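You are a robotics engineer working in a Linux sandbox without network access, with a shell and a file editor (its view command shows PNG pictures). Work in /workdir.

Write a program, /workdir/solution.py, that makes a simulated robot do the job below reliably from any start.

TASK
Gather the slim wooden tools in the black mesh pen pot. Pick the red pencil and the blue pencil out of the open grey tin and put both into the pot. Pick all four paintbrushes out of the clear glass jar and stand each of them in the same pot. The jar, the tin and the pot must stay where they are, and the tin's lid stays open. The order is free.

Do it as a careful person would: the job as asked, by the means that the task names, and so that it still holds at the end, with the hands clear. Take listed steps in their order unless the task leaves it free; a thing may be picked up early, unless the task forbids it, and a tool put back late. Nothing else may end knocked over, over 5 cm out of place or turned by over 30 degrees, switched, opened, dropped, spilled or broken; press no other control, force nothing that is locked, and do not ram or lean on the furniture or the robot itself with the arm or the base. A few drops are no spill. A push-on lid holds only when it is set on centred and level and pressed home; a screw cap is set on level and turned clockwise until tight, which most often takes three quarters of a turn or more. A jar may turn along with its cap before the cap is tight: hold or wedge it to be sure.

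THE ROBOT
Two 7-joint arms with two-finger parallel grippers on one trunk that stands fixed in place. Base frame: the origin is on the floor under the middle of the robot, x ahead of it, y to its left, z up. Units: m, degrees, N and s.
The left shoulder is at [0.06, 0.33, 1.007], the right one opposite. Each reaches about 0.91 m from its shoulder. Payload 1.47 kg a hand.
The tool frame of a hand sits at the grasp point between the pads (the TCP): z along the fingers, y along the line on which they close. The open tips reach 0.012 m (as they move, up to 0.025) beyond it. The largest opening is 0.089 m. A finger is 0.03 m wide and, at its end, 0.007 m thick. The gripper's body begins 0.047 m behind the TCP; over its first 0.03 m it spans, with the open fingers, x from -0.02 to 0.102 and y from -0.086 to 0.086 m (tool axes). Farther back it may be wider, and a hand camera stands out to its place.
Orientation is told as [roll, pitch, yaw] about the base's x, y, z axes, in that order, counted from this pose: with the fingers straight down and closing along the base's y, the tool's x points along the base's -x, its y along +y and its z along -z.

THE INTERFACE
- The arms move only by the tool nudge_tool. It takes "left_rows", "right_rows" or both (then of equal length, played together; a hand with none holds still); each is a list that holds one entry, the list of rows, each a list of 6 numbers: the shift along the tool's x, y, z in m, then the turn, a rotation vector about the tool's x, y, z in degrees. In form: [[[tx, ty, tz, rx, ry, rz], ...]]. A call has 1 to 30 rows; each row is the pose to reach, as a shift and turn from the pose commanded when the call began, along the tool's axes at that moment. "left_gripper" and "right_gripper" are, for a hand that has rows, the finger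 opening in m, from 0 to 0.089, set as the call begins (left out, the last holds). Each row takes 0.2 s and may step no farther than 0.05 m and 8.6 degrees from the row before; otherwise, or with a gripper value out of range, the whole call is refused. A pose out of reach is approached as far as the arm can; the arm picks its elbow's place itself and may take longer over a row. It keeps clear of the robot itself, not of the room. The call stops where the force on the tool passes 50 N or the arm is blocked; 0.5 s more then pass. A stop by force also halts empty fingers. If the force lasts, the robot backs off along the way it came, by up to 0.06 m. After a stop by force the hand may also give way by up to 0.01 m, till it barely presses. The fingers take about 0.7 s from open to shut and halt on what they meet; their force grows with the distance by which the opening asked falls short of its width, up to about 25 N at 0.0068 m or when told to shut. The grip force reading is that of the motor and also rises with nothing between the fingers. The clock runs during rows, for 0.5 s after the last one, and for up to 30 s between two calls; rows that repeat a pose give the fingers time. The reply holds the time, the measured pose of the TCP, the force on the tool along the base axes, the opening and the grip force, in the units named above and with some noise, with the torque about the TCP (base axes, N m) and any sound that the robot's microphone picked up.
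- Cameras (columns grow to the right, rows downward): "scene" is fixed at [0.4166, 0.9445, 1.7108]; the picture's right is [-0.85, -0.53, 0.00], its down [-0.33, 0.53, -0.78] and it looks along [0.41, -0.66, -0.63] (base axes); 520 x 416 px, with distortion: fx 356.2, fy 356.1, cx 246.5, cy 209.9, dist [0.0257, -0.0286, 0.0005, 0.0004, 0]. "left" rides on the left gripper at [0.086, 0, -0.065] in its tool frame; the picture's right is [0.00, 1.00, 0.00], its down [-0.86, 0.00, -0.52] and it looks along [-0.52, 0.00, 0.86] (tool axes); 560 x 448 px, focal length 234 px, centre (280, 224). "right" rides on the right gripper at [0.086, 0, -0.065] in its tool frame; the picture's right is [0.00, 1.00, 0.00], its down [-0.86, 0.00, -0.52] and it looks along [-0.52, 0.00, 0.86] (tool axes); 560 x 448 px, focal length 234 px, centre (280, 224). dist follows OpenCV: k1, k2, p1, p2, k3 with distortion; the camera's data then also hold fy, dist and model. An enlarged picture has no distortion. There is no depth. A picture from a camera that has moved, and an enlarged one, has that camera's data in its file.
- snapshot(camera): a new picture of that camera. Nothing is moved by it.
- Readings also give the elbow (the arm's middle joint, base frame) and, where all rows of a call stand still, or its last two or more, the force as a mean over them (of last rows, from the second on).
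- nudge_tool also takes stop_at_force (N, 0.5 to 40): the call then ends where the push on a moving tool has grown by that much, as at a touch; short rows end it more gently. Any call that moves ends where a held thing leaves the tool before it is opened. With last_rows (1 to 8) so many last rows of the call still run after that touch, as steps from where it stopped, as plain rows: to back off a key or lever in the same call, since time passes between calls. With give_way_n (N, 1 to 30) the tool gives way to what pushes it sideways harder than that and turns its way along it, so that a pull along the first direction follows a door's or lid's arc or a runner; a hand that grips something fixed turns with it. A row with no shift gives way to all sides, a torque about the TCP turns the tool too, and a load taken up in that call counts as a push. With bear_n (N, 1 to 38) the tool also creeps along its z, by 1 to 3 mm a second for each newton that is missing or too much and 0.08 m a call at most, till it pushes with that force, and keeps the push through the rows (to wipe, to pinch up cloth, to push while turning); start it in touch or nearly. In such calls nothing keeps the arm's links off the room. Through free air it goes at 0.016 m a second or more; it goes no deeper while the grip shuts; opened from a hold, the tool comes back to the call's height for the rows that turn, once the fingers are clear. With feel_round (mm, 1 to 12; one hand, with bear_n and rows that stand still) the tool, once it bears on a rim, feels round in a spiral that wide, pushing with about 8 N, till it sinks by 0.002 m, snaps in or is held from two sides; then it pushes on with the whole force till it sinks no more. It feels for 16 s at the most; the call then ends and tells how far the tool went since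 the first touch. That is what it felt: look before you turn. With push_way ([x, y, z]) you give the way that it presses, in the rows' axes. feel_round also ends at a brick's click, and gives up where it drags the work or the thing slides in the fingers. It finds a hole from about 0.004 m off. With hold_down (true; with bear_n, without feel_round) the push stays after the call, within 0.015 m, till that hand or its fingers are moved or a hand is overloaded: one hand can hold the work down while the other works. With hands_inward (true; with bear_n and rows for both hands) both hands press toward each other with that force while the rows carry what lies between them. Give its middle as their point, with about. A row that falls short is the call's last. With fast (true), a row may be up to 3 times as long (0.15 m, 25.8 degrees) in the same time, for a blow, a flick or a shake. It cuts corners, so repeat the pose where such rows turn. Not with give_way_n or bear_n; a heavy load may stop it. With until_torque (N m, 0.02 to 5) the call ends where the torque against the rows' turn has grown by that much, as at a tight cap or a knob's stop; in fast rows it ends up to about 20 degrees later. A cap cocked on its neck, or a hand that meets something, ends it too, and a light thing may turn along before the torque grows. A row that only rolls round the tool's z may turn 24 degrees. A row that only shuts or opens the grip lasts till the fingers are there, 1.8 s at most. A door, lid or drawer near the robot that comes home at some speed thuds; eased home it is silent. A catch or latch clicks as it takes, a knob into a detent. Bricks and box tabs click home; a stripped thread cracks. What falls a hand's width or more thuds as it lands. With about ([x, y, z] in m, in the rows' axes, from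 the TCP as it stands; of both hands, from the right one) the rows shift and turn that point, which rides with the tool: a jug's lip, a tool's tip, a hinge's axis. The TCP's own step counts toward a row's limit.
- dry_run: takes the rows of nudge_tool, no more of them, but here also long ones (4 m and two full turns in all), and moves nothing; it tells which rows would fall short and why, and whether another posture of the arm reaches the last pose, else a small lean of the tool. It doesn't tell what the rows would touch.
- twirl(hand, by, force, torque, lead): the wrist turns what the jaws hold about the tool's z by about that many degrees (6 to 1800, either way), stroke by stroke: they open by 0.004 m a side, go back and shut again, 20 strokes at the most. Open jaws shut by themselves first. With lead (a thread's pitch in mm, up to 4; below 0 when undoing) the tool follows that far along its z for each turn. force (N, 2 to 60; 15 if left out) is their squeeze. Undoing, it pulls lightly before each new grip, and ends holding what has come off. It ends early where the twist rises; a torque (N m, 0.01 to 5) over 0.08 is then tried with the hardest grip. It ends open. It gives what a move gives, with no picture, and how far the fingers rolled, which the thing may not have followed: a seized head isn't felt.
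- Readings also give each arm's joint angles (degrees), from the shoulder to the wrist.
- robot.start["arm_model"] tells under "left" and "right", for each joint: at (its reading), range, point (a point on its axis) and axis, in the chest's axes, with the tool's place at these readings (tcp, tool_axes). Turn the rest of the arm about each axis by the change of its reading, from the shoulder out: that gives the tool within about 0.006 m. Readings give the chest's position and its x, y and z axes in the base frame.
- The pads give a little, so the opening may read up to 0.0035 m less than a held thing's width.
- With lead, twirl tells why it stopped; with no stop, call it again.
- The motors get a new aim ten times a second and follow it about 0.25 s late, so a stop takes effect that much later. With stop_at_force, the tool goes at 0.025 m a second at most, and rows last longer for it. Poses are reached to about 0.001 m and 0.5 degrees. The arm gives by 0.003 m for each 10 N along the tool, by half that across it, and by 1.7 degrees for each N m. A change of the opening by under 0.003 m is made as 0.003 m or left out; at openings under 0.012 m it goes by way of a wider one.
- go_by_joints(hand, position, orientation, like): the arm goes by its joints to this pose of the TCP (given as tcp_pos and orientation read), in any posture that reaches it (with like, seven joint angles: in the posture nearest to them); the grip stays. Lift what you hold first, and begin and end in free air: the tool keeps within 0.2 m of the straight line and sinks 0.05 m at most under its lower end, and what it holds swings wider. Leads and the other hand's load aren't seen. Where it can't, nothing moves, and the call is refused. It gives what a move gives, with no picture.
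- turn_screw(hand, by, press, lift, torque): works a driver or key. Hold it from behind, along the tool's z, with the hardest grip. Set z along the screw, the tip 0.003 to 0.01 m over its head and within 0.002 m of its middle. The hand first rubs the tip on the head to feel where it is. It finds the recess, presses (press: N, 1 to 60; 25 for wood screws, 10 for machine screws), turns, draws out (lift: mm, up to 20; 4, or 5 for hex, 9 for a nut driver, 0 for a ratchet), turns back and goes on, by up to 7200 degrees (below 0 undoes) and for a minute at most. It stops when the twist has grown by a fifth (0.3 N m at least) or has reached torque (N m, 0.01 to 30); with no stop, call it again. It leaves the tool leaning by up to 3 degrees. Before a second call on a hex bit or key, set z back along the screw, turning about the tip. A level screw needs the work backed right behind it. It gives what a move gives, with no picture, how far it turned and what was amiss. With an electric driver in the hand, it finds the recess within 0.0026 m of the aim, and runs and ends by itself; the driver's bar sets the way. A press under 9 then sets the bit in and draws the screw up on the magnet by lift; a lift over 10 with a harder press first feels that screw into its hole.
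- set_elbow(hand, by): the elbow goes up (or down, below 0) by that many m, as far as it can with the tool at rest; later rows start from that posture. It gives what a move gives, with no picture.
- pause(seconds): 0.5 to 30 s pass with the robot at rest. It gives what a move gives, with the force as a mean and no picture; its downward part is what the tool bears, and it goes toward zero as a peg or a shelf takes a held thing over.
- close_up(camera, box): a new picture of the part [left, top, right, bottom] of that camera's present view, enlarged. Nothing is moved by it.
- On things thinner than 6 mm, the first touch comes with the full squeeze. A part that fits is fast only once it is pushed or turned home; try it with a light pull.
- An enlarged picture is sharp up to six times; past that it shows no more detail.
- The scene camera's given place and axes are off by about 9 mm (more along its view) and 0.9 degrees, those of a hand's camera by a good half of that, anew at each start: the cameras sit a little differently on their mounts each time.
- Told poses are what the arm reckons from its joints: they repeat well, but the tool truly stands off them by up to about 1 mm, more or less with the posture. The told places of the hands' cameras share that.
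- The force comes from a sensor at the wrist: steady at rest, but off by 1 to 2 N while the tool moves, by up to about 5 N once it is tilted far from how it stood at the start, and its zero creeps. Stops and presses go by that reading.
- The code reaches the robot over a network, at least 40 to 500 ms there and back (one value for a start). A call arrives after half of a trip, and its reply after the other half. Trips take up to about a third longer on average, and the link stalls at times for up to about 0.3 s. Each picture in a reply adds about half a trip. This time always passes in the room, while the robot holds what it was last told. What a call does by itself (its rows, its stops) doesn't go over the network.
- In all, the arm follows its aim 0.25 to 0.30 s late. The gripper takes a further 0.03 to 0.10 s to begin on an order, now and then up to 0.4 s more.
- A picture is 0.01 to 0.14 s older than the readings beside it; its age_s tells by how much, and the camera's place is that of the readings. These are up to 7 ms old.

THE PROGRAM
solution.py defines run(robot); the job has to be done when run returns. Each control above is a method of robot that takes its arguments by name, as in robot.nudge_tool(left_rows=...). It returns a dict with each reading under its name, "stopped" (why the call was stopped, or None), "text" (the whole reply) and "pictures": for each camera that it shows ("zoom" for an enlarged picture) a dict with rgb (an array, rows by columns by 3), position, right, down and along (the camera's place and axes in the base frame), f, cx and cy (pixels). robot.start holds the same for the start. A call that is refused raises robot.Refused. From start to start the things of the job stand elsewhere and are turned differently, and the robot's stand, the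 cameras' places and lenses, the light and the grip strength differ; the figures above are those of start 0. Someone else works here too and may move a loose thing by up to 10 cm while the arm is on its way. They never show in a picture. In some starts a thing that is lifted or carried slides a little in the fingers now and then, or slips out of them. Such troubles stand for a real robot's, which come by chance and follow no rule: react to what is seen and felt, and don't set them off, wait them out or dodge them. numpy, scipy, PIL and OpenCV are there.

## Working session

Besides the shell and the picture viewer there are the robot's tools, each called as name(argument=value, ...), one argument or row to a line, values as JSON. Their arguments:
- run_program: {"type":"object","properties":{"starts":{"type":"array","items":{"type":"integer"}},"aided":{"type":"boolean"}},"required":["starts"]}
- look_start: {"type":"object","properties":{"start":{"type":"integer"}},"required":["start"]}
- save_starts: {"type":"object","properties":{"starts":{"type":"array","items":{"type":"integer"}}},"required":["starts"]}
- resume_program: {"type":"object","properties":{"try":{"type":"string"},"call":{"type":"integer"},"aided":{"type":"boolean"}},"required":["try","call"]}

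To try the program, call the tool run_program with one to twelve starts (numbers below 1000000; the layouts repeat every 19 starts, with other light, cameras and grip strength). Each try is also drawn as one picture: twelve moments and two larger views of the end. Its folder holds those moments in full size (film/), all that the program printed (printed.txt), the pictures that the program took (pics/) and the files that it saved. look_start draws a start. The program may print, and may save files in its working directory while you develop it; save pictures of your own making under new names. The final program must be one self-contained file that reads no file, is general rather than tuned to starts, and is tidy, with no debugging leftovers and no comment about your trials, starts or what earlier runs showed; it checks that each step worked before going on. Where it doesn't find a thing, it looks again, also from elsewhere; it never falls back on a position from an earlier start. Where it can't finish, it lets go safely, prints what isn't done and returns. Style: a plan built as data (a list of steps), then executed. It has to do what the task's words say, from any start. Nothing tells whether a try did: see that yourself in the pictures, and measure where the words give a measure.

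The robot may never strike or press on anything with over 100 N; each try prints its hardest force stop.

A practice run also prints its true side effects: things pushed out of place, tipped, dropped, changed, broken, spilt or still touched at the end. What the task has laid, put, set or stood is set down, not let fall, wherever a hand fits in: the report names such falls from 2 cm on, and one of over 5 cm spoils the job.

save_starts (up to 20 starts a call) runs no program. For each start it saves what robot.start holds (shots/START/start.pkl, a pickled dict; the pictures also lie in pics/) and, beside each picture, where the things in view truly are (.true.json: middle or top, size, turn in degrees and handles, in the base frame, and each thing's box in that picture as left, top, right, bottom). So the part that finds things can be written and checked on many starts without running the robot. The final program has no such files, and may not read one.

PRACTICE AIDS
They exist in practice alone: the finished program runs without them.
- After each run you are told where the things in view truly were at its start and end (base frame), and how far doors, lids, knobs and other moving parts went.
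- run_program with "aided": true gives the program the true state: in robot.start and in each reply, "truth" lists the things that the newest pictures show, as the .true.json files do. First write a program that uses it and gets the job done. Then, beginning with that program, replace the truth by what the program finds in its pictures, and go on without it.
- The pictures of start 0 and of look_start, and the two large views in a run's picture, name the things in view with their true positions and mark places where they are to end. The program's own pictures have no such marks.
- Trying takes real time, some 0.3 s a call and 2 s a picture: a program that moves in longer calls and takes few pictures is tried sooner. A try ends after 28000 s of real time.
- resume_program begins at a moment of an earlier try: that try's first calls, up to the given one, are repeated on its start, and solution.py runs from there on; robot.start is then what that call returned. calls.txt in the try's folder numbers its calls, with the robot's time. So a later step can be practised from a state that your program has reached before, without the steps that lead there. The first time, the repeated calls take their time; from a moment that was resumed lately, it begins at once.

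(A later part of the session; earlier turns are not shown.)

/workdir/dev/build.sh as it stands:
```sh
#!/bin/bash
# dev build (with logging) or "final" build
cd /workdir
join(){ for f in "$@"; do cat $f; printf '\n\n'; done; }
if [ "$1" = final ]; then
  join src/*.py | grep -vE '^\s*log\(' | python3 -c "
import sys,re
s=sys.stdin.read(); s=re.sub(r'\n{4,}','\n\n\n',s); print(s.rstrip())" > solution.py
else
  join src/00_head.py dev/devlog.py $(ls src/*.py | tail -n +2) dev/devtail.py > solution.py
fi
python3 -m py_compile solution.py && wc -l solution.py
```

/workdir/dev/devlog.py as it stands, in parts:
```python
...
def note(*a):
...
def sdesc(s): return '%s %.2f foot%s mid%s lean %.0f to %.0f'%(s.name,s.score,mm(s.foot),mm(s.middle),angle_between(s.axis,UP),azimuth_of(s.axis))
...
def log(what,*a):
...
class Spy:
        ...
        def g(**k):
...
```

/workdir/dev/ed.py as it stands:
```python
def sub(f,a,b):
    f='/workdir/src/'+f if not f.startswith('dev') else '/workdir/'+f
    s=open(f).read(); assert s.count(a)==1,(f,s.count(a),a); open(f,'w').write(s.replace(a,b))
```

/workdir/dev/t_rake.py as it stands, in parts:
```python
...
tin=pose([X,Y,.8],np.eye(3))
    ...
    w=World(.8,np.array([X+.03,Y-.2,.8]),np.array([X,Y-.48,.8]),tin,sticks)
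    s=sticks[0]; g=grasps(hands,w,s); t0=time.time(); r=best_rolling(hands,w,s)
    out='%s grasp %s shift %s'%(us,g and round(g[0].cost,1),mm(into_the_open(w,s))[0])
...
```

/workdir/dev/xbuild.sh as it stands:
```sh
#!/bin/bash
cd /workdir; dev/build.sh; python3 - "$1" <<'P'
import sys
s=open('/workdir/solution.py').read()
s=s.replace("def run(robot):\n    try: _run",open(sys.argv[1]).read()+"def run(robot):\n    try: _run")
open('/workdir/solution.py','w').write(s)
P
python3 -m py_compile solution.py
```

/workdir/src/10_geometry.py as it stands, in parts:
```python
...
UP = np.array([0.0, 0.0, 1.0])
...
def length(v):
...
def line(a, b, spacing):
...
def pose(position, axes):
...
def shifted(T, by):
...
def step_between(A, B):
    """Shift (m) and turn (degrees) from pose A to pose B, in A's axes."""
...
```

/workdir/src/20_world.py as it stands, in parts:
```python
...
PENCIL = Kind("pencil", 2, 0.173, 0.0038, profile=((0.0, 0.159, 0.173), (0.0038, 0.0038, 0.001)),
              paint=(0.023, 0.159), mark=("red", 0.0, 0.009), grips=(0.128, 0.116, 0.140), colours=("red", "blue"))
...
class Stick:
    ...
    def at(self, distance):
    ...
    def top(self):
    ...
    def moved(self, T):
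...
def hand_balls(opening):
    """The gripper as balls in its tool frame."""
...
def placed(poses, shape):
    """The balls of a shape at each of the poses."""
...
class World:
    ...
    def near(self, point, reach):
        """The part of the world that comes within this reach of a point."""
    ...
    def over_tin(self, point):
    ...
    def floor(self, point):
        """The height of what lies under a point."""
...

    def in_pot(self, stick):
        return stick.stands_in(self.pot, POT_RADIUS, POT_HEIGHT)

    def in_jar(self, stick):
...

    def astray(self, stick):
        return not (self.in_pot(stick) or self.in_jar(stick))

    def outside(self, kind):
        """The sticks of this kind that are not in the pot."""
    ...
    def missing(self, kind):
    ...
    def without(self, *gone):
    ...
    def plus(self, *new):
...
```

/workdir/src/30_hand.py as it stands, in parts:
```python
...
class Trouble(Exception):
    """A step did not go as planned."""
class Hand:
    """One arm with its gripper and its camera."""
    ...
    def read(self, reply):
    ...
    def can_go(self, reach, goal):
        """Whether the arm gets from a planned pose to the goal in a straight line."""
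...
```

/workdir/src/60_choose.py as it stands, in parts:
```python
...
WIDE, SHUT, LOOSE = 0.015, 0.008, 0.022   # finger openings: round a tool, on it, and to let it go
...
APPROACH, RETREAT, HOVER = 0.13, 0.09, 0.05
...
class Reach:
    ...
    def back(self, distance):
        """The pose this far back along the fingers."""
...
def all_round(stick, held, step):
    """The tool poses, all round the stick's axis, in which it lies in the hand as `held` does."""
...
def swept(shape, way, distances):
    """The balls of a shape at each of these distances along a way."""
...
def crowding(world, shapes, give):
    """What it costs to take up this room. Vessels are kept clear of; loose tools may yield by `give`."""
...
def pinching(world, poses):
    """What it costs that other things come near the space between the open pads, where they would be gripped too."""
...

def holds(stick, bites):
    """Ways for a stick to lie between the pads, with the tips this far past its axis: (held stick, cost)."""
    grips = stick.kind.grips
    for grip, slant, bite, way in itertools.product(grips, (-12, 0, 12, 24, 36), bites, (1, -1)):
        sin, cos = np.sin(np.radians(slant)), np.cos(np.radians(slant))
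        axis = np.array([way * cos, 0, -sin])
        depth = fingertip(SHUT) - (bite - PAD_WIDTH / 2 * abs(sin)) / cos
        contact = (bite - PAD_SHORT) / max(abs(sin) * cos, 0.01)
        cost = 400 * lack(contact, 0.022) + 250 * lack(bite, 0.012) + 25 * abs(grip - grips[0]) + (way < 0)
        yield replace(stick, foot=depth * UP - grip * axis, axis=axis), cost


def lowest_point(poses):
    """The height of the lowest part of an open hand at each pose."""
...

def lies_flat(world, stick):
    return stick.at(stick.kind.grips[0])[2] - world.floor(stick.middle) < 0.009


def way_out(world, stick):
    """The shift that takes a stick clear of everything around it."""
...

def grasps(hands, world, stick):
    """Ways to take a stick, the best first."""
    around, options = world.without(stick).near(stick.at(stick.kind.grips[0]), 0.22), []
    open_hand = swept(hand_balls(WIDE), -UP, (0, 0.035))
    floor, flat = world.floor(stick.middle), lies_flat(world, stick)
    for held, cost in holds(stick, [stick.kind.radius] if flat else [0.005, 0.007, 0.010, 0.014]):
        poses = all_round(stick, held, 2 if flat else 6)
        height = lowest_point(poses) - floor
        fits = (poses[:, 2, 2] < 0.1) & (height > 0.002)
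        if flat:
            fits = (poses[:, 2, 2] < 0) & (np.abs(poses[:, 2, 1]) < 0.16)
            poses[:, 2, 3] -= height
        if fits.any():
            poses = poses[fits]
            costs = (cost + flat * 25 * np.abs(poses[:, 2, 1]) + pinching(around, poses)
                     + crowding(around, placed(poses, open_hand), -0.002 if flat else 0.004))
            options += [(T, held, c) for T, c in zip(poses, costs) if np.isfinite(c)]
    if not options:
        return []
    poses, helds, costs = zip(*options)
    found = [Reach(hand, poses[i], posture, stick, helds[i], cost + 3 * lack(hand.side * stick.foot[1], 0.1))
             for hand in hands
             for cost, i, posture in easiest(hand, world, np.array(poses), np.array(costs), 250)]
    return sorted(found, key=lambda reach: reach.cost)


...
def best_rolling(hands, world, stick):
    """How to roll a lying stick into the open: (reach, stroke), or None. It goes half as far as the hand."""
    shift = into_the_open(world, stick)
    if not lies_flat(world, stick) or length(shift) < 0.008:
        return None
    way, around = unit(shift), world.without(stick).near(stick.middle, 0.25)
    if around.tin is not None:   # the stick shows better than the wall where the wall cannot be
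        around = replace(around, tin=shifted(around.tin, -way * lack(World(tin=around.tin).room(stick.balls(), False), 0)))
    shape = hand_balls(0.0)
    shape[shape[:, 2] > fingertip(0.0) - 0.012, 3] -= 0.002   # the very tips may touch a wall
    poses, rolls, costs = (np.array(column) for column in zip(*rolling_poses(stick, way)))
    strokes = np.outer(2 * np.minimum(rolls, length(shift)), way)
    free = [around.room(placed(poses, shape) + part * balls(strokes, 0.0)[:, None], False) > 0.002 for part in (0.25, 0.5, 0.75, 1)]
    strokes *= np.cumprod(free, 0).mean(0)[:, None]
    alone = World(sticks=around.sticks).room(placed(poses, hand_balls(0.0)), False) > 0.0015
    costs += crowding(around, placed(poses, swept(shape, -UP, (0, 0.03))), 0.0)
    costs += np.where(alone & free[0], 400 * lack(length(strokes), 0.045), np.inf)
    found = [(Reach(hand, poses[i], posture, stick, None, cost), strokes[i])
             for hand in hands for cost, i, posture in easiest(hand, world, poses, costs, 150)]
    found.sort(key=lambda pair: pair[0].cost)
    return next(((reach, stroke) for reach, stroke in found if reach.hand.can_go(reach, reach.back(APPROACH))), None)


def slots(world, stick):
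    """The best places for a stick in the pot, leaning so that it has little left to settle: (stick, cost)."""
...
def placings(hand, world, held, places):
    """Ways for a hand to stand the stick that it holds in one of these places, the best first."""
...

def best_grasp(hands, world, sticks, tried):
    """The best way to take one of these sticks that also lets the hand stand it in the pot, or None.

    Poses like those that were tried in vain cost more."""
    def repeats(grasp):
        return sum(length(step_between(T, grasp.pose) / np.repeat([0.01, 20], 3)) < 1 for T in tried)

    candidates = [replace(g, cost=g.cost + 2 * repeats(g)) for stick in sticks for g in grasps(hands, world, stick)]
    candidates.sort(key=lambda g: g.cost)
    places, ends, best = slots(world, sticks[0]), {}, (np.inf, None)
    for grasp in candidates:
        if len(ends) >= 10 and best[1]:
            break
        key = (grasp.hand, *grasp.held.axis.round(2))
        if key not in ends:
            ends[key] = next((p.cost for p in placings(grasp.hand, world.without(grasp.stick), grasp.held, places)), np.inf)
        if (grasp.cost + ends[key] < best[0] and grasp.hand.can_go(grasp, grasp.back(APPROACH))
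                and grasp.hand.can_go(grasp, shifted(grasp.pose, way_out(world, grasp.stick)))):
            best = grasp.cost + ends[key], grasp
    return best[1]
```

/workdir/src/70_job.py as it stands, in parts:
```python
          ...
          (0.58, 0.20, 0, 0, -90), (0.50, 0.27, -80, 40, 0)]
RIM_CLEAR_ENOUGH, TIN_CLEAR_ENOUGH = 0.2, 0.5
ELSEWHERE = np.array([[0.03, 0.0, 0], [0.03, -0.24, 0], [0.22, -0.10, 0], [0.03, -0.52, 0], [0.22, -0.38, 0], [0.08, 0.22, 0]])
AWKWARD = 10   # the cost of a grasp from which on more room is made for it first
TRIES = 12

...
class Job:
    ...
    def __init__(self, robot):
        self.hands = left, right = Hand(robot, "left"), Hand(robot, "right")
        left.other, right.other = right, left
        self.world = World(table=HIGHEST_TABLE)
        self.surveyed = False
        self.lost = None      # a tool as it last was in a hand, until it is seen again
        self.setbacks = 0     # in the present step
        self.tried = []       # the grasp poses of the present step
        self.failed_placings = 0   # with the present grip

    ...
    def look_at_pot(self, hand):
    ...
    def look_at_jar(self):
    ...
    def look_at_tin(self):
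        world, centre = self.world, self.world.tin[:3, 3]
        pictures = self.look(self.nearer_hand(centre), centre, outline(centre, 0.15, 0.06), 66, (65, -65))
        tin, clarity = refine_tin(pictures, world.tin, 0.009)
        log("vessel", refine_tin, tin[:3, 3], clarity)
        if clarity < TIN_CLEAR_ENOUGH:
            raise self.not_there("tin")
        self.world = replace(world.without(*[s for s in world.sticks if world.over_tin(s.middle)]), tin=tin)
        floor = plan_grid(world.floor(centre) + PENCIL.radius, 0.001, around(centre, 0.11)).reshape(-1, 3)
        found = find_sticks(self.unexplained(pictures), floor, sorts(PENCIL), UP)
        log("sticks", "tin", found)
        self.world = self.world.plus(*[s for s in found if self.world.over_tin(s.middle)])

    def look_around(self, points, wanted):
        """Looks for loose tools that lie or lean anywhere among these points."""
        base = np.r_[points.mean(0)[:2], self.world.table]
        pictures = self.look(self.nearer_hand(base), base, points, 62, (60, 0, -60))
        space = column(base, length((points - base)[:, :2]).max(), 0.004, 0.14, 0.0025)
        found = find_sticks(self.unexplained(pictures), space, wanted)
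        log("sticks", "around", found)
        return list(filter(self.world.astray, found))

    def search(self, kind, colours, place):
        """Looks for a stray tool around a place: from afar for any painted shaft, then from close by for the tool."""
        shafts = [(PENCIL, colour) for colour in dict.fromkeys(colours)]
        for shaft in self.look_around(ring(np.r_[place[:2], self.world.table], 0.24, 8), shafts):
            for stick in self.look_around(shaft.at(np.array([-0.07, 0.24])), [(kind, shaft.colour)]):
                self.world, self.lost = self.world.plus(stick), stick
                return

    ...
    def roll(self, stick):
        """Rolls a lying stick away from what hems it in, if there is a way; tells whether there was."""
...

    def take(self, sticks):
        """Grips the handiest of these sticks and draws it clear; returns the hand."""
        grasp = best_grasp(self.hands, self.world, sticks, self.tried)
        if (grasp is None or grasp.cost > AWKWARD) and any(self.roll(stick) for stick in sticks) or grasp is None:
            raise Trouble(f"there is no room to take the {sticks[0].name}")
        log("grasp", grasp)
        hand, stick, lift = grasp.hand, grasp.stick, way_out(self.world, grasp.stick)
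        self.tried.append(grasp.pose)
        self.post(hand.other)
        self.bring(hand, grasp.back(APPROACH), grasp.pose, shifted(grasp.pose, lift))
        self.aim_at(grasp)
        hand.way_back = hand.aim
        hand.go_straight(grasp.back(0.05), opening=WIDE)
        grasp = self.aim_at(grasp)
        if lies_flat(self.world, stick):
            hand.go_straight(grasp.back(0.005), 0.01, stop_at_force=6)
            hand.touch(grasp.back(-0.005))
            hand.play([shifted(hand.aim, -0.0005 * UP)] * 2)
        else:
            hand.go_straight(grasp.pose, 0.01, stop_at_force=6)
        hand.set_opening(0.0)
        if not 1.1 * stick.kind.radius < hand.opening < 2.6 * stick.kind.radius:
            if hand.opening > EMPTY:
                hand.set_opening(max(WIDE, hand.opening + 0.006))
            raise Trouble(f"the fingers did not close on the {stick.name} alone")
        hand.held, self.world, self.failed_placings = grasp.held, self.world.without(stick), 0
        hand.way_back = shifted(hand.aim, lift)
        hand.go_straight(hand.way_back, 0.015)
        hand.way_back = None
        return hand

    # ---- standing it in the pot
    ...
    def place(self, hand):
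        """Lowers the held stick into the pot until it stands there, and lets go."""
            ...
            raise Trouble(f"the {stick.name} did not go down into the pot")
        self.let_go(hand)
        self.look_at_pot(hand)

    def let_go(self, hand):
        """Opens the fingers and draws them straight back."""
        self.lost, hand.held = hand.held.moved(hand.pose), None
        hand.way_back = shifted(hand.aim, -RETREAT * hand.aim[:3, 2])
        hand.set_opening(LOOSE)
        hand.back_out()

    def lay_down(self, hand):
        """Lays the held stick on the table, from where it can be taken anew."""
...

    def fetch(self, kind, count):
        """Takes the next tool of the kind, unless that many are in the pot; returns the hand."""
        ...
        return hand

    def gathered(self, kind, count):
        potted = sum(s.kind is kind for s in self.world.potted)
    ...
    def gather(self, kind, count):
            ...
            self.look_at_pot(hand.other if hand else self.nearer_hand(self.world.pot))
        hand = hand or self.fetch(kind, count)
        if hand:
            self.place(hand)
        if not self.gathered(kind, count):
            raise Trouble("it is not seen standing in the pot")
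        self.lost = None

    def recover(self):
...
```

```bash
cd /workdir; cat > /tmp/e1.py <<'P'
exec(open('/workdir/dev/ed.py').read())
sub('60_choose.py','''def holds(stick, bites):
    """Ways for a stick to lie between the pads, with the tips this far past its axis: (held stick, cost)."""
    grips = stick.kind.grips
    for grip, slant, bite, way in itertools.product(grips, (-12, 0, 12, 24, 36), bites, (1, -1)):
''','''def holds(stick, grip, bites):
    """Ways for a stick to lie between the pads, with the tips this far past its axis: (held stick, cost)."""
    for slant, bite, way in itertools.product((-12, 0, 12, 24, 36), bites, (1, -1)):
''')
sub('60_choose.py',"25 * abs(grip - grips[0])","25 * abs(grip - stick.kind.grips[0])")
sub('60_choose.py','''def lies_flat(world, stick):
    return stick.at(stick.kind.grips[0])[2] - world.floor(stick.middle) < 0.009


''','')
s=open('/workdir/src/60_choose.py').read()
a=s.index('def grasps'); b=s.index('    if not options:\n        return []')
s=s[:a]+'''def grasp_poses(world, stick, grip):
    """Poses in which the open fingers are round a stick this far from its foot: (pose, held stick, cost)."""
    spot, open_hand = stick.at(grip), swept(hand_balls(WIDE), -UP, (0, 0.035))
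    around, flat = world.without(stick).near(spot, 0.22), world.is_low(spot)
    for held, cost in holds(stick, grip, [stick.kind.radius] if flat else [0.005, 0.007, 0.010, 0.014]):
        poses = all_round(stick, held, 2 if flat else 6)
        height = lowest_point(poses) - world.floor(spot)
        fits = (poses[:, 2, 2] < 0.1) & (height > 0.002)
        if flat:
            fits = (poses[:, 2, 2] < 0) & (np.abs(poses[:, 2, 1]) < 0.16)
            poses[:, 2, 3] -= height
        if fits.any():
            poses = poses[fits]
            costs = (cost + flat * 25 * np.abs(poses[:, 2, 1]) + pinching(around, poses)
                     + crowding(around, placed(poses, open_hand), -0.002 if flat else 0.004))
            yield from ((T, held, c) for T, c in zip(poses, costs) if np.isfinite(c))


def grasps(hands, world, stick, grips):
    """Ways to take a stick at these distances from its foot, the best first."""
    options = [option for grip in grips for option in grasp_poses(world, stick, grip)]
'''+s[b:]
open('/workdir/src/60_choose.py','w').write(s)
sub('60_choose.py',"if not lies_flat(world, stick) or length(shift) < 0.008:","if not world.is_low(stick.middle) or length(shift) < 0.008:")
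s=open('/workdir/src/60_choose.py').read()
a=s.index('def best_grasp')
s=s[:a]+'''def ranked(options, tried):
    """The grasps, the best first; poses like those that were tried in vain cost more."""
    def repeats(grasp):
        return sum(length(step_between(T, grasp.pose) / np.repeat([0.01, 20], 3)) < 1 for T in tried)
    return sorted((replace(g, cost=g.cost + 2 * repeats(g)) for g in options), key=lambda g: g.cost)


def can_lift(world, grasp):
    goals = grasp.back(APPROACH), shifted(grasp.pose, way_out(world, grasp.stick))
    return all(grasp.hand.can_go(grasp, goal) for goal in goals)


def best_grasp(hands, world, sticks, tried):
    """The best way to take one of these sticks that also lets the hand stand it in the pot, or None."""
    places, ends, best = slots(world, sticks[0]), {}, (np.inf, None)
    for grasp in ranked([g for stick in sticks for g in grasps(hands, world, stick, stick.kind.grips)], tried):
        if len(ends) >= 10 and best[1]:
            break
        key = (grasp.hand, *grasp.held.axis.round(2))
        if key not in ends:
            ends[key] = next((p.cost for p in placings(grasp.hand, world.without(grasp.stick), grasp.held, places)), np.inf)
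        if grasp.cost + ends[key] < best[0] and can_lift(world, grasp):
            best = grasp.cost + ends[key], grasp
    return best[1]


def any_grasp(hands, world, sticks, tried):
    """The best way to take one of these sticks anywhere along its length, or None."""
    options = [g for s in sticks for g in grasps(hands, world, s, line(0.02, s.kind.paint[1], 0.02))]
    return next((grasp for grasp in ranked(options, tried) if can_lift(world, grasp)), None)
'''
open('/workdir/src/60_choose.py','w').write(s)
sub('20_world.py','''    def in_pot(self, stick):''','''    def is_low(self, point):
        """Whether fingers have to go down to the floor to get round a stick at this point."""
        return point[2] - self.floor(point) < 0.009

    def in_tin(self, stick):
        return self.over_tin(stick.middle) and self.is_low(stick.middle)

    def in_pot(self, stick):''')
sub('20_world.py',"return not (self.in_pot(stick) or self.in_jar(stick))","return not (self.in_pot(stick) or self.in_jar(stick) or self.in_tin(stick))")

sub('70_job.py',"""        self.lost = None      # a tool as it last was in a hand, until it is seen again
""","""        self.lost = []        # tools that are not accounted for, where they last were
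""")
sub('70_job.py',"self.world = replace(world.without(*[s for s in world.sticks if world.over_tin(s.middle)]), tin=tin)","self.world = replace(world.without(*filter(world.in_tin, world.sticks)), tin=tin)")
sub('70_job.py',"self.world = self.world.plus(*[s for s in found if self.world.over_tin(s.middle)])","self.world = self.world.plus(*[s for s in found if self.world.in_tin(s) and s.score > LIES_FLAT])")
sub('70_job.py',"RIM_CLEAR_ENOUGH, TIN_CLEAR_ENOUGH = 0.2, 0.5\n","RIM_CLEAR_ENOUGH, TIN_CLEAR_ENOUGH = 0.2, 0.5\nLIES_FLAT = 0.6   # a pencil that fits the tin's floor worse than this leans on something\n")
sub('70_job.py',"        return list(filter(self.world.astray, found))\n","        return [s for s in found if not self.world.in_pot(s) and min(s.foot[2], s.top[2]) > self.world.table - 0.015]\n")
sub('70_job.py',"                self.world, self.lost = self.world.plus(stick), stick\n","                self.world = self.world.plus(stick)\n")
sub('70_job.py','''    def take(self, sticks):
        """Grips the handiest of these sticks and draws it clear; returns the hand."""
        grasp = best_grasp(self.hands, self.world, sticks, self.tried)
        if (grasp is None or grasp.cost > AWKWARD) and any(self.roll(stick) for stick in sticks) or grasp is None:
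            raise Trouble(f"there is no room to take the {sticks[0].name}")
        log("grasp", grasp)
''','''    def make_room(self, sticks, urgent):
        """Moves one of these sticks to where it is easier to take, if there is a way; tells whether there was."""
        if any(self.roll(stick) for stick in sticks):
            return True
        grasp = any_grasp(self.hands, self.world, sticks, self.tried) if urgent else None
        if grasp:
            self.take(grasp)
            self.lay_down(grasp.hand)
        return grasp is not None

    def take(self, grasp):
        """Grips a stick and draws it clear."""
        log("grasp", grasp)
''')
sub('70_job.py',"        if lies_flat(self.world, stick):\n","        if lowest_point(grasp.pose[None])[0] < self.world.floor(grasp.pose[:3, 3]) + 0.001:\n")
sub('70_job.py',"""        hand.way_back = None
        return hand
""","""        hand.way_back = None
""")
sub('70_job.py','''        self.lost, hand.held = hand.held.moved(hand.pose), None
        hand.way_back = shifted(hand.aim, -RETREAT * hand.aim[:3, 2])
''','''        self.lose(hand)
        hand.way_back = shifted(hand.aim, -RETREAT * hand.aim[:3, 2])
''')
sub('70_job.py','''    def let_go(self, hand):''','''    def lose(self, hand):
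        """Notes where a stick left a hand."""
        self.lost, hand.held = [hand.held.moved(hand.pose)] + self.lost, None

    def let_go(self, hand):''')
sub('70_job.py',"                self.lost, hand.held = hand.held.moved(hand.pose), None\n","                self.lose(hand)\n")
s=open('/workdir/src/70_job.py').read()
a=s.index('    def fetch('); b=s.index('    def gathered')
s=s[:a]+'''    def take_stock(self, kind):
        """Finds anew the tools of the kind that are not in the pot."""
        strays = list(filter(self.world.astray, self.world.outside(kind)))
        self.world, self.lost = self.world.without(*strays), strays + self.lost
        self.look_at_tin() if kind is PENCIL else self.look_at_jar()
        for stick in self.lost[:3]:
            if stick.kind is kind and self.world.missing(kind):
                self.search(kind, [stick.colour], stick.middle)
        if self.world.missing(kind) and not self.world.outside(kind):
            home = self.world.tin[:3, 3] if kind is PENCIL else self.world.jar
            self.search(kind, kind.colours, home + ELSEWHERE[self.setbacks % len(ELSEWHERE)] * [1, np.sign(home[1]), 1])
        if not self.world.missing(kind):
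            self.lost = [stick for stick in self.lost if stick.kind is not kind]

    def fetch(self, sticks):
        """Takes the handiest of these sticks; returns the hand."""
        if not sticks:
            raise Trouble("it is not seen")
        grasp = best_grasp(self.hands, self.world, sticks, self.tried)
        if (grasp is None or grasp.cost > AWKWARD) and self.make_room(sticks, grasp is None) or grasp is None:
            raise Trouble(f"there is no room to take the {sticks[0].name}")
        self.take(grasp)
        return grasp.hand

'''+s[b:]
open('/workdir/src/70_job.py','w').write(s)
sub('70_job.py','''        hand = hand or self.fetch(kind, count)
        if hand:
            self.place(hand)
        if not self.gathered(kind, count):
            raise Trouble("it is not seen standing in the pot")
        self.lost = None
''','''        if not hand:
            self.take_stock(kind)
        if hand or not self.gathered(kind, count):
            self.place(hand or self.fetch(self.world.outside(kind)))
        if not self.gathered(kind, count):
            raise Trouble("it is not seen standing in the pot")
''')
P
python3 /tmp/e1.py; dev/build.sh; sed -i 's/g=grasps(hands,w,s);/g=grasps(hands,w,s,s.kind.grips);/' dev/t_rake.py; grep -n 'lies_flat' src/*; sed -n '/    # ---- the steps/,$p' src/70_job.py
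```

```text
1921 solution.py
    # ---- the steps

    def take_stock(self, kind):
        """Finds anew the tools of the kind that are not in the pot."""
        strays = list(filter(self.world.astray, self.world.outside(kind)))
        self.world, self.lost = self.world.without(*strays), strays + self.lost
        self.look_at_tin() if kind is PENCIL else self.look_at_jar()
        for stick in self.lost[:3]:
            if stick.kind is kind and self.world.missing(kind):
                self.search(kind, [stick.colour], stick.middle)
        if self.world.missing(kind) and not self.world.outside(kind):
            home = self.world.tin[:3, 3] if kind is PENCIL else self.world.jar
            self.search(kind, kind.colours, home + ELSEWHERE[self.setbacks % len(ELSEWHERE)] * [1, np.sign(home[1]), 1])
        if not self.world.missing(kind):
            self.lost = [stick for stick in self.lost if stick.kind is not kind]

    def fetch(self, sticks):
        """Takes the handiest of these sticks; returns the hand."""
        if not sticks:
            raise Trouble("it is not seen")
        grasp = best_grasp(self.hands, self.world, sticks, self.tried)
        if (grasp is None or grasp.cost > AWKWARD) and self.make_room(sticks, grasp is None) or grasp is None:
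            raise Trouble(f"there is no room to take the {sticks[0].name}")
        self.take(grasp)
        return grasp.hand

    def gathered(self, kind, count):
        potted = sum(s.kind is kind for s in self.world.potted)
        return potted >= count and len(self.world.outside(kind)) <= kind.count - count

    def gather(self, kind, count):
        """Sees to it that this many tools of the kind stand in the pot."""
        hand = next((hand for hand in self.hands if hand.held), None)
        if hand and (self.failed_placings >= 3 or not self.surveyed):
            self.lay_down(hand)
            hand = None
        if not self.surveyed:
            self.survey()
        elif self.setbacks:
            self.look_at_pot(hand.other if hand else self.nearer_hand(self.world.pot))
        if not hand:
            self.take_stock(kind)
        if hand or not self.gathered(kind, count):
            self.place(hand or self.fetch(self.world.outside(kind)))
        if not self.gathered(kind, count):
            raise Trouble("it is not seen standing in the pot")

    def recover(self):
        """After a setback, brings the hands out into free air; a tool that is still held stays held."""
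        self.setbacks += 1
        for hand in self.hands:
            if hand.held and hand.opening < EMPTY:
                self.lose(hand)
            self.failed_placings += bool(hand.held)
            hand.back_out()

    def withdraw(self):
        """Leaves both hands empty and clear of the things."""
        for hand in self.hands:
            if hand.held:
                self.lay_down(hand)
        for hand in self.hands[::(-1) ** self.setbacks]:
            self.park(hand)


PLAN = [
    ("find the pot, the jar and the tin", Job.survey, ()),
    *[(f"put pencil {n} of 2 into the pot", Job.gather, (PENCIL, n)) for n in (1, 2)],
    *[(f"stand paintbrush {n} of 4 in the pot", Job.gather, (BRUSH, n)) for n in (1, 2, 3, 4)],
    ("take the hands away", Job.withdraw, ()),
]


def run(robot):
    job = Job(robot)
    for title, action, arguments in PLAN:
        log("step", title, job)
        job.setbacks, job.tried = 0, []
        while job.setbacks < TRIES:
            try:
                action(job, *arguments)
                break
            except (Trouble, robot.Refused) as trouble:
                log("TROUBLE", trouble)
                reason = str(trouble)
                job.recover()
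        else:
            print(f"Not done: {title}: {reason}")
```

```bash
cd /workdir; cat > /tmp/e1.py <<'P'
exec(open('/workdir/dev/ed.py').read())
sub('20_world.py','''    def astray(self, stick):
        return not (self.in_pot(stick) or self.in_jar(stick) or self.in_tin(stick))
''','''    def astray(self, stick):
        return not (self.in_pot(stick) or (self.in_tin(stick) if stick.kind is PENCIL else self.in_jar(stick)))
''')
sub('70_job.py','''        self.let_go(hand)
        self.look_at_pot(hand)
''','''        before = len(self.world.potted)
        self.let_go(hand)
        self.look_at_pot(hand)
        if len(self.world.potted) > before:
            self.lost.pop(0)
''')
sub('70_job.py','TRIES = 12','TRIES = 16')
P
python3 /tmp/e1.py; cat > dev/x_slip.py <<'P'
_play=Hand.play; SL={'n':0,'rng':None}
def play(self,path,opening=None,**o):
    if SL['rng'] is None: SL['rng']=np.random.default_rng(int(time.time()*1000)%100000+int(abs(self.robot.start['left_tcp_pos'][0])*1e4))
    r=SL['rng']
    if self.held and opening is None and len(path)>3 and SL['n']<4 and r.random()<0.02*min(len(path),14):
        SL['n']+=1; k=r.integers(2,len(path))
        st=_play(self,path[:k],**o)
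        if st: return st
        note('FORCED SLIP',sdesc(self.held.moved(self.pose)))
        _play(self,[self.aim]*5,0.03); _play(self,[self.aim]*5,0.0); return 'slipped'
    return _play(self,path,opening,**o)
Hand.play=play
P
dev/xbuild.sh dev/x_slip.py
```

```text
1924 solution.py
```

run_program(
  starts=[38,39,40,41,42,43,44,45],
  aided=true,
)

```text
start 38: the program ran to its end; ended at 1851 s after 845 calls; force stops 0; side effects: jar of brushes art brush3 was dropped, not set down; jar of brushes art brush2 was dropped, not set down; picture: runs/022_start38/film.png
truly, at the start (base frame, m): art brush middle [0.681, -0.28, 0.926], turned -72.0 degrees; pen pot top [0.579, -0.202, 0.804], turned 10.0 degrees; display stand middle [1.288, 0.561, 0.935], turned 101.0 degrees; art brush middle [0.692, -0.274, 0.926], turned -40.0 degrees; art brush middle [0.697, -0.257, 0.926], turned 7.0 degrees; art brush middle [0.69, -0.247, 0.924], turned 4.0 degrees; pencil middle [0.672, 0.22, 0.806], turned -90.0 degrees; pencil middle [0.638, 0.22, 0.806], turned -90.0 degrees
truly, at the end (base frame, m): art brush middle [0.609, -0.194, 0.897], turned -4.0 degrees; pen pot top [0.579, -0.202, 0.804], turned 10.0 degrees; display stand middle [1.288, 0.561, 0.935], turned 101.0 degrees; art brush middle [0.6, -0.179, 0.901], turned 28.0 degrees; art brush middle [0.722, -0.146, 0.805], turned 177.0 degrees; art brush middle [0.607, -0.217, 0.899], turned -7.0 degrees; pencil middle [0.596, -0.202, 0.877], turned -4.0 degrees; pencil middle [0.596, -0.209, 0.877], turned -3.0 degrees; pen pot middle [0.579, -0.202, 0.849], turned 10.0 degrees; brush jar middle [0.675, -0.26, 0.875], turned -90.0 degrees
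truly, parts that move: cash tin lid turns from 0 (shut) to 105 (open) degrees: 105 at the start, 105 to 105 on the way, 105 at the end; tag topper punch lever turns from 0 (shut) to 11 (open) degrees: -0 at the start, -0 to -0 on the way, -0 at the end
Not done: stand paintbrush 4 of 4 in the pot: there is no room to take the blue brush

start 39: the program ran to its end; ended at 845 s after 380 calls; force stops 0; side effects: none; picture: runs/022_start39/film.png
truly, at the start (base frame, m): art brush middle [0.631, -0.23, 0.926], turned -72.0 degrees; display stand middle [1.253, 0.605, 0.935], turned -90.0 degrees; art brush middle [0.642, -0.224, 0.926], turned -40.0 degrees; art brush middle [0.647, -0.207, 0.926], turned 7.0 degrees; art brush middle [0.64, -0.197, 0.924], turned 4.0 degrees; pencil middle [0.622, 0.27, 0.806], turned -90.0 degrees; pencil middle [0.588, 0.27, 0.806], turned -90.0 degrees; pen pot middle [0.556, 0.093, 0.849], turned -180.0 degrees; cash tin lid middle [0.706, 0.27, 0.924], turned to 105.0 degrees (shut 0.0, open 105.0); cash tin middle [0.622, 0.27, 0.829], turned -90.0 degrees
truly, at the end (base frame, m): art brush middle [0.579, 0.113, 0.898], turned 26.0 degrees; pen pot top [0.556, 0.093, 0.804], turned -180.0 degrees; display stand middle [1.253, 0.605, 0.935], turned -90.0 degrees; art brush middle [0.588, 0.094, 0.899], turned 21.0 degrees; art brush middle [0.573, 0.12, 0.9], turned 30.0 degrees; art brush middle [0.588, 0.087, 0.901], turned 18.0 degrees; pencil middle [0.57, 0.102, 0.876], turned 24.0 degrees; pencil middle [0.573, 0.095, 0.876], turned 25.0 degrees; cash tin lid middle [0.713, 0.279, 0.924], turned to 105.0 degrees (shut 0.0, open 105.0); brush jar middle [0.625, -0.21, 0.875],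 turned -90.0 degrees; cash tin middle [0.629, 0.269, 0.829], turned -83.0 degrees
truly, parts that move: cash tin lid turns from 0 (shut) to 105 (open) degrees: 105 at the start, 105 to 105 on the way, 105 at the end; tag topper punch lever turns from 0 (shut) to 11 (open) degrees: -0 at the start, -0 to -0 on the way, -0 at the end

start 40: the program ran to its end; ended at 452 s after 208 calls; force stops 0; side effects: pencil is still touched; picture: runs/022_start40/film.png
truly, at the start (base frame, m): art brush middle [0.631, -0.18, 0.926], turned -72.0 degrees; pen pot top [0.664, 0.021, 0.804], turned 79.0 degrees; display stand middle [1.242, 0.699, 0.935], turned 88.0 degrees; art brush middle [0.642, -0.174, 0.926], turned -40.0 degrees; art brush middle [0.647, -0.157, 0.926], turned 7.0 degrees; art brush middle [0.64, -0.147, 0.924], turned 4.0 degrees; pencil middle [0.622, 0.32, 0.806], turned -90.0 degrees; pencil middle [0.588, 0.32, 0.806], turned -90.0 degrees; brush jar middle [0.625, -0.16, 0.875], turned -90.0 degrees
truly, at the end (base frame, m): art brush middle [0.631, -0.18, 0.926], turned -72.0 degrees; pen pot top [0.664, 0.021, 0.804], turned 79.0 degrees; display stand middle [1.242, 0.699, 0.935], turned 88.0 degrees; art brush middle [0.642, -0.174, 0.926], turned -40.0 degrees; art brush middle [0.647, -0.157, 0.926], turned 7.0 degrees; art brush middle [0.64, -0.147, 0.924], turned 4.0 degrees; pencil middle [0.773, 0.175, 0.856], turned 26.0 degrees; pencil middle [0.679, 0.026, 0.875], turned 19.0 degrees; holder strip middle [0.901, 0.125, 0.809], its own corners [[0.809, 0.226, 0.802], [0.948, -0.001, 0.813], [0.992, 0.026, 0.813], [0.853, 0.253, 0.802]], 100% lying open; cash tin lid middle [0.706, 0.32,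 0.924], turned to 105.0 degrees (shut 0.0, open 105.0); pen pot middle [0.664, 0.021, 0.849], turned 79.0 degrees; cash tin middle [0.622, 0.32, 0.829], turned -90.0 degrees; tag topper punch middle [0.959, 0.032, 0.812], turned -59.0 degrees; tag topper punch lever middle [0.974, 0.006, 0.836], turned to -0.0 degrees (shut 0.0, open 11.0); loose card panel middle [1.025, 0.295, 0.8], its own corners [[0.992, 0.315, 0.8], [1.017, 0.257, 0.8], [1.058, 0.274, 0.8], [1.033, 0.333, 0.8]], 100% lying open; smeared price tag middle [0.787, 0.465, 0.802], turned -81.0 degrees
truly, parts that move: cash tin lid turns from 0 (shut) to 105 (open) degrees: 105 at the start, 105 to 105 on the way, 105 at the end; tag topper punch lever turns from 0 (shut) to 11 (open) degrees: -0 at the start, -0 to -0 on the way, -0 at the end
Not done: put pencil 2 of 2 into the pot: there is no place to lay the blue pencil down
Not done: stand paintbrush 1 of 4 in the pot: there is no place to lay the blue pencil down
Not done: stand paintbrush 2 of 4 in the pot: there is no place to lay the blue pencil down
Not done: stand paintbrush 3 of 4 in the pot: there is no place to lay the blue pencil down
Not done: stand paintbrush 4 of 4 in the pot: there is no place to lay the blue pencil down
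Not done: take the hands away: there is no place to lay the blue pencil down

start 41: the program ran to its end; ended at 1629 s after 797 calls; force stops 0; side effects: none; picture: runs/022_start41/film.png
truly, at the start (base frame, m): art brush middle [0.681, -0.23, 0.926], turned -72.0 degrees; pen pot top [0.647, 0.079, 0.804], turned 141.0 degrees; display stand middle [1.303, 0.605, 0.935], turned -90.0 degrees; art brush middle [0.692, -0.224, 0.926], turned -40.0 degrees; art brush middle [0.697, -0.207, 0.926], turned 7.0 degrees; art brush middle [0.69, -0.197, 0.924], turned 4.0 degrees; pencil middle [0.672, 0.27, 0.806], turned -90.0 degrees; pencil middle [0.638, 0.27, 0.806], turned -90.0 degrees
truly, at the end (base frame, m): art brush middle [0.673, 0.097, 0.897], turned 21.0 degrees; pen pot top [0.647, 0.079, 0.804], turned 141.0 degrees; display stand middle [1.303, 0.605, 0.935], turned -90.0 degrees; art brush middle [0.678, 0.083, 0.897], turned 19.0 degrees; art brush middle [0.667, 0.104, 0.899], turned 27.0 degrees; art brush middle [0.679, 0.075, 0.899], turned 12.0 degrees; pencil middle [0.662, 0.084, 0.876], turned 21.0 degrees; pencil middle [0.777, 0.165, 0.804], turned 29.0 degrees
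truly, parts that move: cash tin lid turns from 0 (shut) to 105 (open) degrees: 105 at the start, 105 to 105 on the way, 105 at the end; tag topper punch lever turns from 0 (shut) to 11 (open) degrees: -0 at the start, -0 to -0 on the way, -0 at the end
Not done: put pencil 2 of 2 into the pot: there is no room to take the red pencil

start 42: the program ran to its end; ended at 860 s after 369 calls; force stops 0; side effects: jar of brushes art brush2 was dropped, not set down; jar of brushes art brush3 was dropped, not set down; picture: runs/022_start42/film.png
truly, at the start (base frame, m): art brush middle [0.581, -0.23, 0.926], turned -72.0 degrees; pen pot top [0.614, -0.044, 0.804], turned -52.0 degrees; display stand middle [1.203, 0.605, 0.935], turned -90.0 degrees; art brush middle [0.592, -0.224, 0.926], turned -40.0 degrees; art brush middle [0.597, -0.207, 0.926], turned 7.0 degrees; art brush middle [0.59, -0.197, 0.924], turned 4.0 degrees; pencil middle [0.572, 0.27, 0.806], turned -90.0 degrees; pencil middle [0.538, 0.27, 0.806], turned -90.0 degrees; cash tin lid middle [0.656, 0.27, 0.924], turned to 105.0 degrees (shut 0.0, open 105.0); cash tin middle [0.572, 0.27, 0.829], turned -90.0 degrees
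truly, at the end (base frame, m): art brush middle [0.645, -0.042, 0.896], turned 5.0 degrees; pen pot top [0.614, -0.044, 0.804], turned -52.0 degrees; display stand middle [1.203, 0.605, 0.935], turned -90.0 degrees; art brush middle [0.644, -0.05, 0.897], turned 1.0 degrees; art brush middle [0.638, -0.02, 0.901], turned 7.0 degrees; art brush middle [0.643, -0.058, 0.899], turned -5.0 degrees; pencil middle [0.629, -0.037, 0.876], turned 8.0 degrees; pencil middle [0.628, -0.029, 0.878], turned 8.0 degrees; cash tin lid middle [0.657, 0.27, 0.924], turned to 105.0 degrees (shut 0.0, open 105.0); brush jar middle [0.575, -0.21, 0.875], turned -90.0 degrees; cash tin middle [0.573, 0.27, 0.829], turned -90.0 degrees
truly, parts that move: cash tin lid turns from 0 (shut) to 105 (open) degrees: 105 at the start, 105 to 105 on the way, 105 at the end; tag topper punch lever turns from 0 (shut) to 11 (open) degrees: -0 at the start, -0 to -0 on the way, -0 at the end

start 43: the program ran to its end; ended at 913 s after 384 calls; force stops 0; side effects: none; picture: runs/022_start43/film.png
truly, at the start (base frame, m): art brush middle [0.631, -0.23, 0.926], turned -72.0 degrees; pen pot top [0.634, -0.064, 0.804], turned 83.0 degrees; display stand middle [1.235, 0.604, 0.935], turned 95.0 degrees; art brush middle [0.642, -0.224, 0.926], turned -40.0 degrees; art brush middle [0.647, -0.207, 0.926], turned 7.0 degrees; art brush middle [0.64, -0.197, 0.924], turned 4.0 degrees; pencil middle [0.622, 0.27, 0.806], turned -90.0 degrees; pencil middle [0.588, 0.27, 0.806], turned -90.0 degrees; pen pot middle [0.634, -0.064, 0.849], turned 83.0 degrees; cash tin lid middle [0.706, 0.27, 0.924], turned to 105.0 degrees (shut 0.0, open 105.0)
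truly, at the end (base frame, m): art brush middle [0.665, -0.06, 0.897], turned 21.0 degrees; pen pot top [0.634, -0.064, 0.804], turned 83.0 degrees; display stand middle [1.235, 0.604, 0.935], turned 95.0 degrees; art brush middle [0.666, -0.068, 0.899], turned 15.0 degrees; art brush middle [0.645, -0.035, 0.903], turned 50.0 degrees; art brush middle [0.658, -0.043, 0.9], turned 9.0 degrees; pencil middle [0.649, -0.059, 0.876], turned 24.0 degrees; pencil middle [0.635, -0.088, 0.879], turned -38.0 degrees; cash tin lid middle [0.706, 0.27, 0.924], turned to 105.0 degrees (shut 0.0, open 105.0); brush jar middle [0.625, -0.21, 0.875], turned -90.0 degrees; cash tin middle [0.622, 0.27, 0.829], turned -90.0 degrees
truly, parts that move: cash tin lid turns from 0 (shut) to 105 (open) degrees: 105 at the start, 105 to 105 on the way, 105 at the end; tag topper punch lever turns from 0 (shut) to 11 (open) degrees: -0 at the start, -0 to -0 on the way, -0 at the end

start 44: the program ran to its end; ended at 1564 s after 662 calls; force stops 0; side effects: none; picture: runs/022_start44/film.png
truly, at the start (base frame, m): art brush middle [0.581, -0.28, 0.926], turned -72.0 degrees; pen pot top [0.546, -0.049, 0.804], turned -58.0 degrees; display stand middle [1.203, 0.555, 0.935], turned -90.0 degrees; art brush middle [0.592, -0.274, 0.926], turned -40.0 degrees; art brush middle [0.597, -0.257, 0.926], turned 7.0 degrees; art brush middle [0.59, -0.247, 0.924], turned 4.0 degrees; pencil middle [0.572, 0.22, 0.806], turned -90.0 degrees; pencil middle [0.538, 0.22, 0.806], turned -90.0 degrees; pen pot middle [0.546, -0.049, 0.849], turned -58.0 degrees; cash tin lid middle [0.656, 0.22, 0.924], turned to 105.0 degrees (shut 0.0, open 105.0);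 brush jar middle [0.575, -0.26, 0.875], turned -90.0 degrees; cash tin middle [0.572, 0.22, 0.829], turned -90.0 degrees
truly, at the end (base frame, m): art brush middle [0.577, -0.048, 0.896], turned -5.0 degrees; pen pot top [0.546, -0.049, 0.804], turned -58.0 degrees; display stand middle [1.203, 0.555, 0.935], turned -90.0 degrees; art brush middle [0.572, -0.07, 0.901], turned -8.0 degrees; art brush middle [0.569, -0.025, 0.903], turned 23.0 degrees; art brush middle [0.575, -0.039, 0.898], turned -1.0 degrees; pencil middle [0.562, -0.055, 0.876], turned -5.0 degrees; pencil middle [0.561, -0.062, 0.877], turned -5.0 degrees; brush jar middle [0.575, -0.26, 0.875], turned -90.0 degrees; cash tin lid middle [0.656, 0.22, 0.924], turned to 105.0 degrees (shut 0.0, open 105.0); cash tin middle [0.572, 0.22, 0.829], turned -90.0 degrees
truly, parts that move: cash tin lid turns from 0 (shut) to 105 (open) degrees: 105 at the start, 105 to 105 on the way, 105 at the end; tag topper punch lever turns from 0 (shut) to 11 (open) degrees: -0 at the start, -0 to -0 on the way, -0 at the end

start 45: the program ran to its end; ended at 1146 s after 487 calls; force stops 0; side effects: none; picture: runs/022_start45/film.png
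truly, at the start (base frame, m): art brush middle [0.581, -0.23, 0.926], turned -72.0 degrees; display stand middle [1.236, 0.654, 0.935], turned 91.0 degrees; art brush middle [0.592, -0.224, 0.926], turned -40.0 degrees; art brush middle [0.597, -0.207, 0.926], turned 7.0 degrees; art brush middle [0.59, -0.197, 0.924], turned 4.0 degrees; pencil middle [0.572, 0.27, 0.806], turned -90.0 degrees; pencil middle [0.538, 0.27, 0.806], turned -90.0 degrees; cash tin lid middle [0.656, 0.27, 0.924], turned to 105.0 degrees (shut 0.0, open 105.0); brush jar middle [0.575, -0.21, 0.875], turned -90.0 degrees; cash tin middle [0.572, 0.27, 0.829], turned -90.0 degrees; pen pot middle [0.631, -0.065, 0.849], turned -50.0 degrees
truly, at the end (base frame, m): art brush middle [0.661, -0.065, 0.896], turned 5.0 degrees; pen pot top [0.631, -0.065, 0.804], turned -50.0 degrees; display stand middle [1.236, 0.654, 0.935], turned 91.0 degrees; art brush middle [0.656, -0.043, 0.9], turned 7.0 degrees; art brush middle [0.661, -0.075, 0.9], turned 8.0 degrees; art brush middle [0.647, -0.095, 0.906], turned -35.0 degrees; pencil middle [0.646, -0.053, 0.877], turned 8.0 degrees; pencil middle [0.647, -0.06, 0.876], turned 8.0 degrees; cash tin lid middle [0.657, 0.27, 0.924], turned to 105.0 degrees (shut 0.0, open 105.0); brush jar middle [0.575, -0.21, 0.875], turned -90.0 degrees; cash tin middle [0.573, 0.27, 0.829], turned -90.0 degrees
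truly, parts that move: cash tin lid turns from 0 (shut) to 105 (open) degrees: 105 at the start, 105 to 105 on the way, 105 at the end; tag topper punch lever turns from 0 (shut) to 11 (open) degrees: -0 at the start, -0 to -0 on the way, -0 at the end
```

```bash
cd /workdir; cat > dev/sl.sh <<'P'
for d in "$@"; do echo "## $d $(tail -1 $d/log.txt)"; grep -E '^==|FORCED|TROUBLE|around|stroke|left the' $d/log.txt | sed -E 's/\(real.*//; s/foot\[[0-9, -]*\] //; s/seen in around/ ar/; s/ +/ /g; s/ lean / l/; s/play.*left the tool.*/REAL SLIP/' | awk '{if($0==p)n++; else {if(n)printf " x%d",n+1; n=0; if(/^==/)printf "\n"; printf " |%s",$0}; p=$0}' | cut -c1-${W:-700}; echo; done
P
bash dev/sl.sh runs/022_start{38,39,40,41,42}
```

```text
## runs/022_start38 end real 2178 s

 |== find the pot, the jar and the tin 
 |== put pencil 1 of 2 into the pot 
 |== put pencil 2 of 2 into the pot 
 |== stand paintbrush 1 of 4 in the pot 
 |== stand paintbrush 2 of 4 in the pot  |FORCED SLIP black brush 1.02 mid[700, -285, 1085] l5 to -54 | TROUBLE the right hand was stopped on its way | ar black pencil 0.47 mid[707, -412, 802] l89 to -91 | ar black brush 0.87 mid[705, -438, 803] l89 to -92 | TROUBLE the pot or the held tool has moved |FORCED SLIP black brush 1.01 mid[601, -180, 932] l19 to 5 | TROUBLE the black brush slipped out
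 |== stand paintbrush 3 of 4 in the pot  |FORCED SLIP blue brush 1.00 mid[731, -266, 1142] l22 to 129 | TROUBLE the right hand was stopped on its way | ar blue pencil 0.75 mid[741, -149, 804] l88 to 176 | ar blue brush 1.28 mid[722, -147, 804] l89 to 176
 |== stand paintbrush 4 of 4 in the pot  | ar blue pencil 0.85 mid[743, -149, 804] l88 to 176 | ar blue brush 1.28 mid[721, -147, 804] l89 to 176 | TROUBLE there is no room to take the blue brush | ar blue pencil 0.84 mid[743, -149, 804] l89 to 177 | ar blue brush 1.28 mid[722, -148, 804] l89 to 176 | TROUBLE there is no room to take the blue brush | ar blue pencil 0.86 mid[743, -149, 804] l88 to 176 | ar blue brush 1.31 mid[722, -147, 804] l89 to 176 | TROUBLE there is no room to take the blue brush | ar blue pencil 0.85 mid[743, -149, 804] l88 to 176 | ar blue brush 1.29 mid[722, -148, 804] l89 to 176 | TROUBLE there is no room to take the blue brush | ar blue pencil 0.84 mid[743, -149, 80
 |== take the hands away 

## runs/022_start39 end real 1172 s

 |== find the pot, the jar and the tin 
 |== put pencil 1 of 2 into the pot  |FORCED SLIP blue pencil 0.98 mid[598, 113, 940] l29 to 26 | TROUBLE the blue pencil slipped out
 |== put pencil 2 of 2 into the pot  |FORCED SLIP red pencil 0.87 mid[646, 122, 1045] l34 to 66 | TROUBLE the left hand was stopped on its way |FORCED SLIP red pencil 0.66 mid[661, 248, 978] l90 to 114 | TROUBLE the left hand was stopped on its way | ar red pencil 0.98 mid[668, 238, 834] l112 to 114 | ar red pencil 0.99 mid[668, 238, 834] l112 to 113 |FORCED SLIP red pencil 0.99 mid[668, 238, 888] l112 to 113 | TROUBLE the left hand was stopped on its way | ar red pencil 1.00 mid[669, 238, 834] l112 to 112 x2
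 |== stand paintbrush 1 of 4 in the pot 
 |== stand paintbrush 2 of 4 in the pot 
 |== stand paintbrush 3 of 4 in the pot 
 |== stand paintbrush 4 of 4 in the pot 
 |== take the hands away 

## runs/022_start40 end real 792 s

 |== find the pot, the jar and the tin 
 |== put pencil 1 of 2 into the pot  |FORCED SLIP blue pencil 0.87 mid[693, 195, 1009] l59 to -19 | TROUBLE the left hand was stopped on its way | ar blue pencil 0.77 mid[715, 155, 803] l92 to 16 | ar blue pencil 0.83 mid[716, 155, 805] l90 to 17
 |== put pencil 2 of 2 into the pot  | ar blue pencil 0.77 mid[716, 154, 804] l90 to 16 | ar blue pencil 0.83 mid[715, 155, 805] l90 to 17 |FORCED SLIP blue pencil 0.83 mid[727, 147, 978] l67 to 24 | TROUBLE the left hand was stopped on its way | ar blue pencil 0.67 mid[775, 175, 805] l87 to 25 | ar blue pencil 0.83 mid[775, 175, 805] l91 to 26 | TROUBLE there is no clear way for the left hand x3 | TROUBLE there is no place to lay the blue pencil down x12
 |== stand paintbrush 1 of 4 in the pot  | TROUBLE there is no place to lay the blue pencil down x16
 |== stand paintbrush 2 of 4 in the pot  | TROUBLE there is no place to lay the blue pencil down x16
 |== stand paintbrush 3 of 4 in the pot  | TROUBLE there is no place to lay the blue pencil down x16
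 |== stand paintbrush 4 of 4 in the pot  | TROUBLE there is no place to lay the blue pencil down x16
 |== take the hands away  | TROUBLE there is no place to lay the blue pencil down

## runs/022_start41 end real 2237 s

 |== find the pot, the jar and the tin 
 |== put pencil 1 of 2 into the pot  |FORCED SLIP blue pencil 0.95 mid[674, 270, 996] l91 to -92 | TROUBLE the left hand was stopped on its way |FORCED SLIP blue pencil 0.98 mid[670, 266, 834] l90 to -93 | TROUBLE the left hand was stopped on its way
 |== put pencil 2 of 2 into the pot  |FORCED SLIP red pencil 1.00 mid[699, 123, 991] l26 to 29 | TROUBLE the red pencil slipped out | ar red pencil 0.73 mid[778, 165, 804] l90 to 28 | ar red pencil 0.88 mid[779, 166, 803] l91 to 29 | TROUBLE there is no room to take the red pencil | ar red pencil 0.78 mid[777, 165, 805] l90 to 29 | ar red pencil 0.83 mid[777, 164, 805] l90 to 29 | TROUBLE there is no room to take the red pencil | ar red pencil 0.83 mid[777, 165, 805] l91 to 29 | ar red pencil 0.87 mid[777, 164, 807] l89 to 28 | TROUBLE there is no room to take the red pencil | ar red pencil 0.83 mid[778, 166, 803] l91 to 29 | ar red pencil 0.87 mid[778, 166, 803] l91 to 29 | TROUBLE there is
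 |== stand paintbrush 1 of 4 in the pot 
 |== stand paintbrush 2 of 4 in the pot  |FORCED SLIP black brush 0.99 mid[703, -235, 1113] l5 to -51 | TROUBLE the right hand was stopped on its way | ar black pencil 0.69 mid[606, -252, 805] l91 to -1 | ar black brush 1.03 mid[594, -252, 805] l89 to 179
 |== stand paintbrush 3 of 4 in the pot 
 |== stand paintbrush 4 of 4 in the pot 
 |== take the hands away 

## runs/022_start42 end real 1228 s

 |== find the pot, the jar and the tin 
 |== put pencil 1 of 2 into the pot 
 |== put pencil 2 of 2 into the pot 
 |== stand paintbrush 1 of 4 in the pot  |FORCED SLIP red brush 1.13 mid[657, -53, 947] l24 to 8 | TROUBLE the red brush slipped out
 |== stand paintbrush 2 of 4 in the pot  |FORCED SLIP black brush 0.93 mid[588, -216, 1110] l23 to 16 | TROUBLE the right hand was stopped on its way
 |== stand paintbrush 3 of 4 in the pot  |FORCED SLIP blue brush 0.99 mid[718, -141, 1072] l83 to -127 | TROUBLE the right hand was stopped on its way | ar blue pencil 0.86 mid[740, -133, 803] l87 to -125 | ar blue brush 1.21 mid[726, -154, 804] l89 to -124
 |== stand paintbrush 4 of 4 in the pot  | ar blue pencil 0.88 mid[738, -137, 803] l89 to -124 | ar blue brush 1.18 mid[726, -154, 804] l89 to -124
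 |== take the hands away 
```

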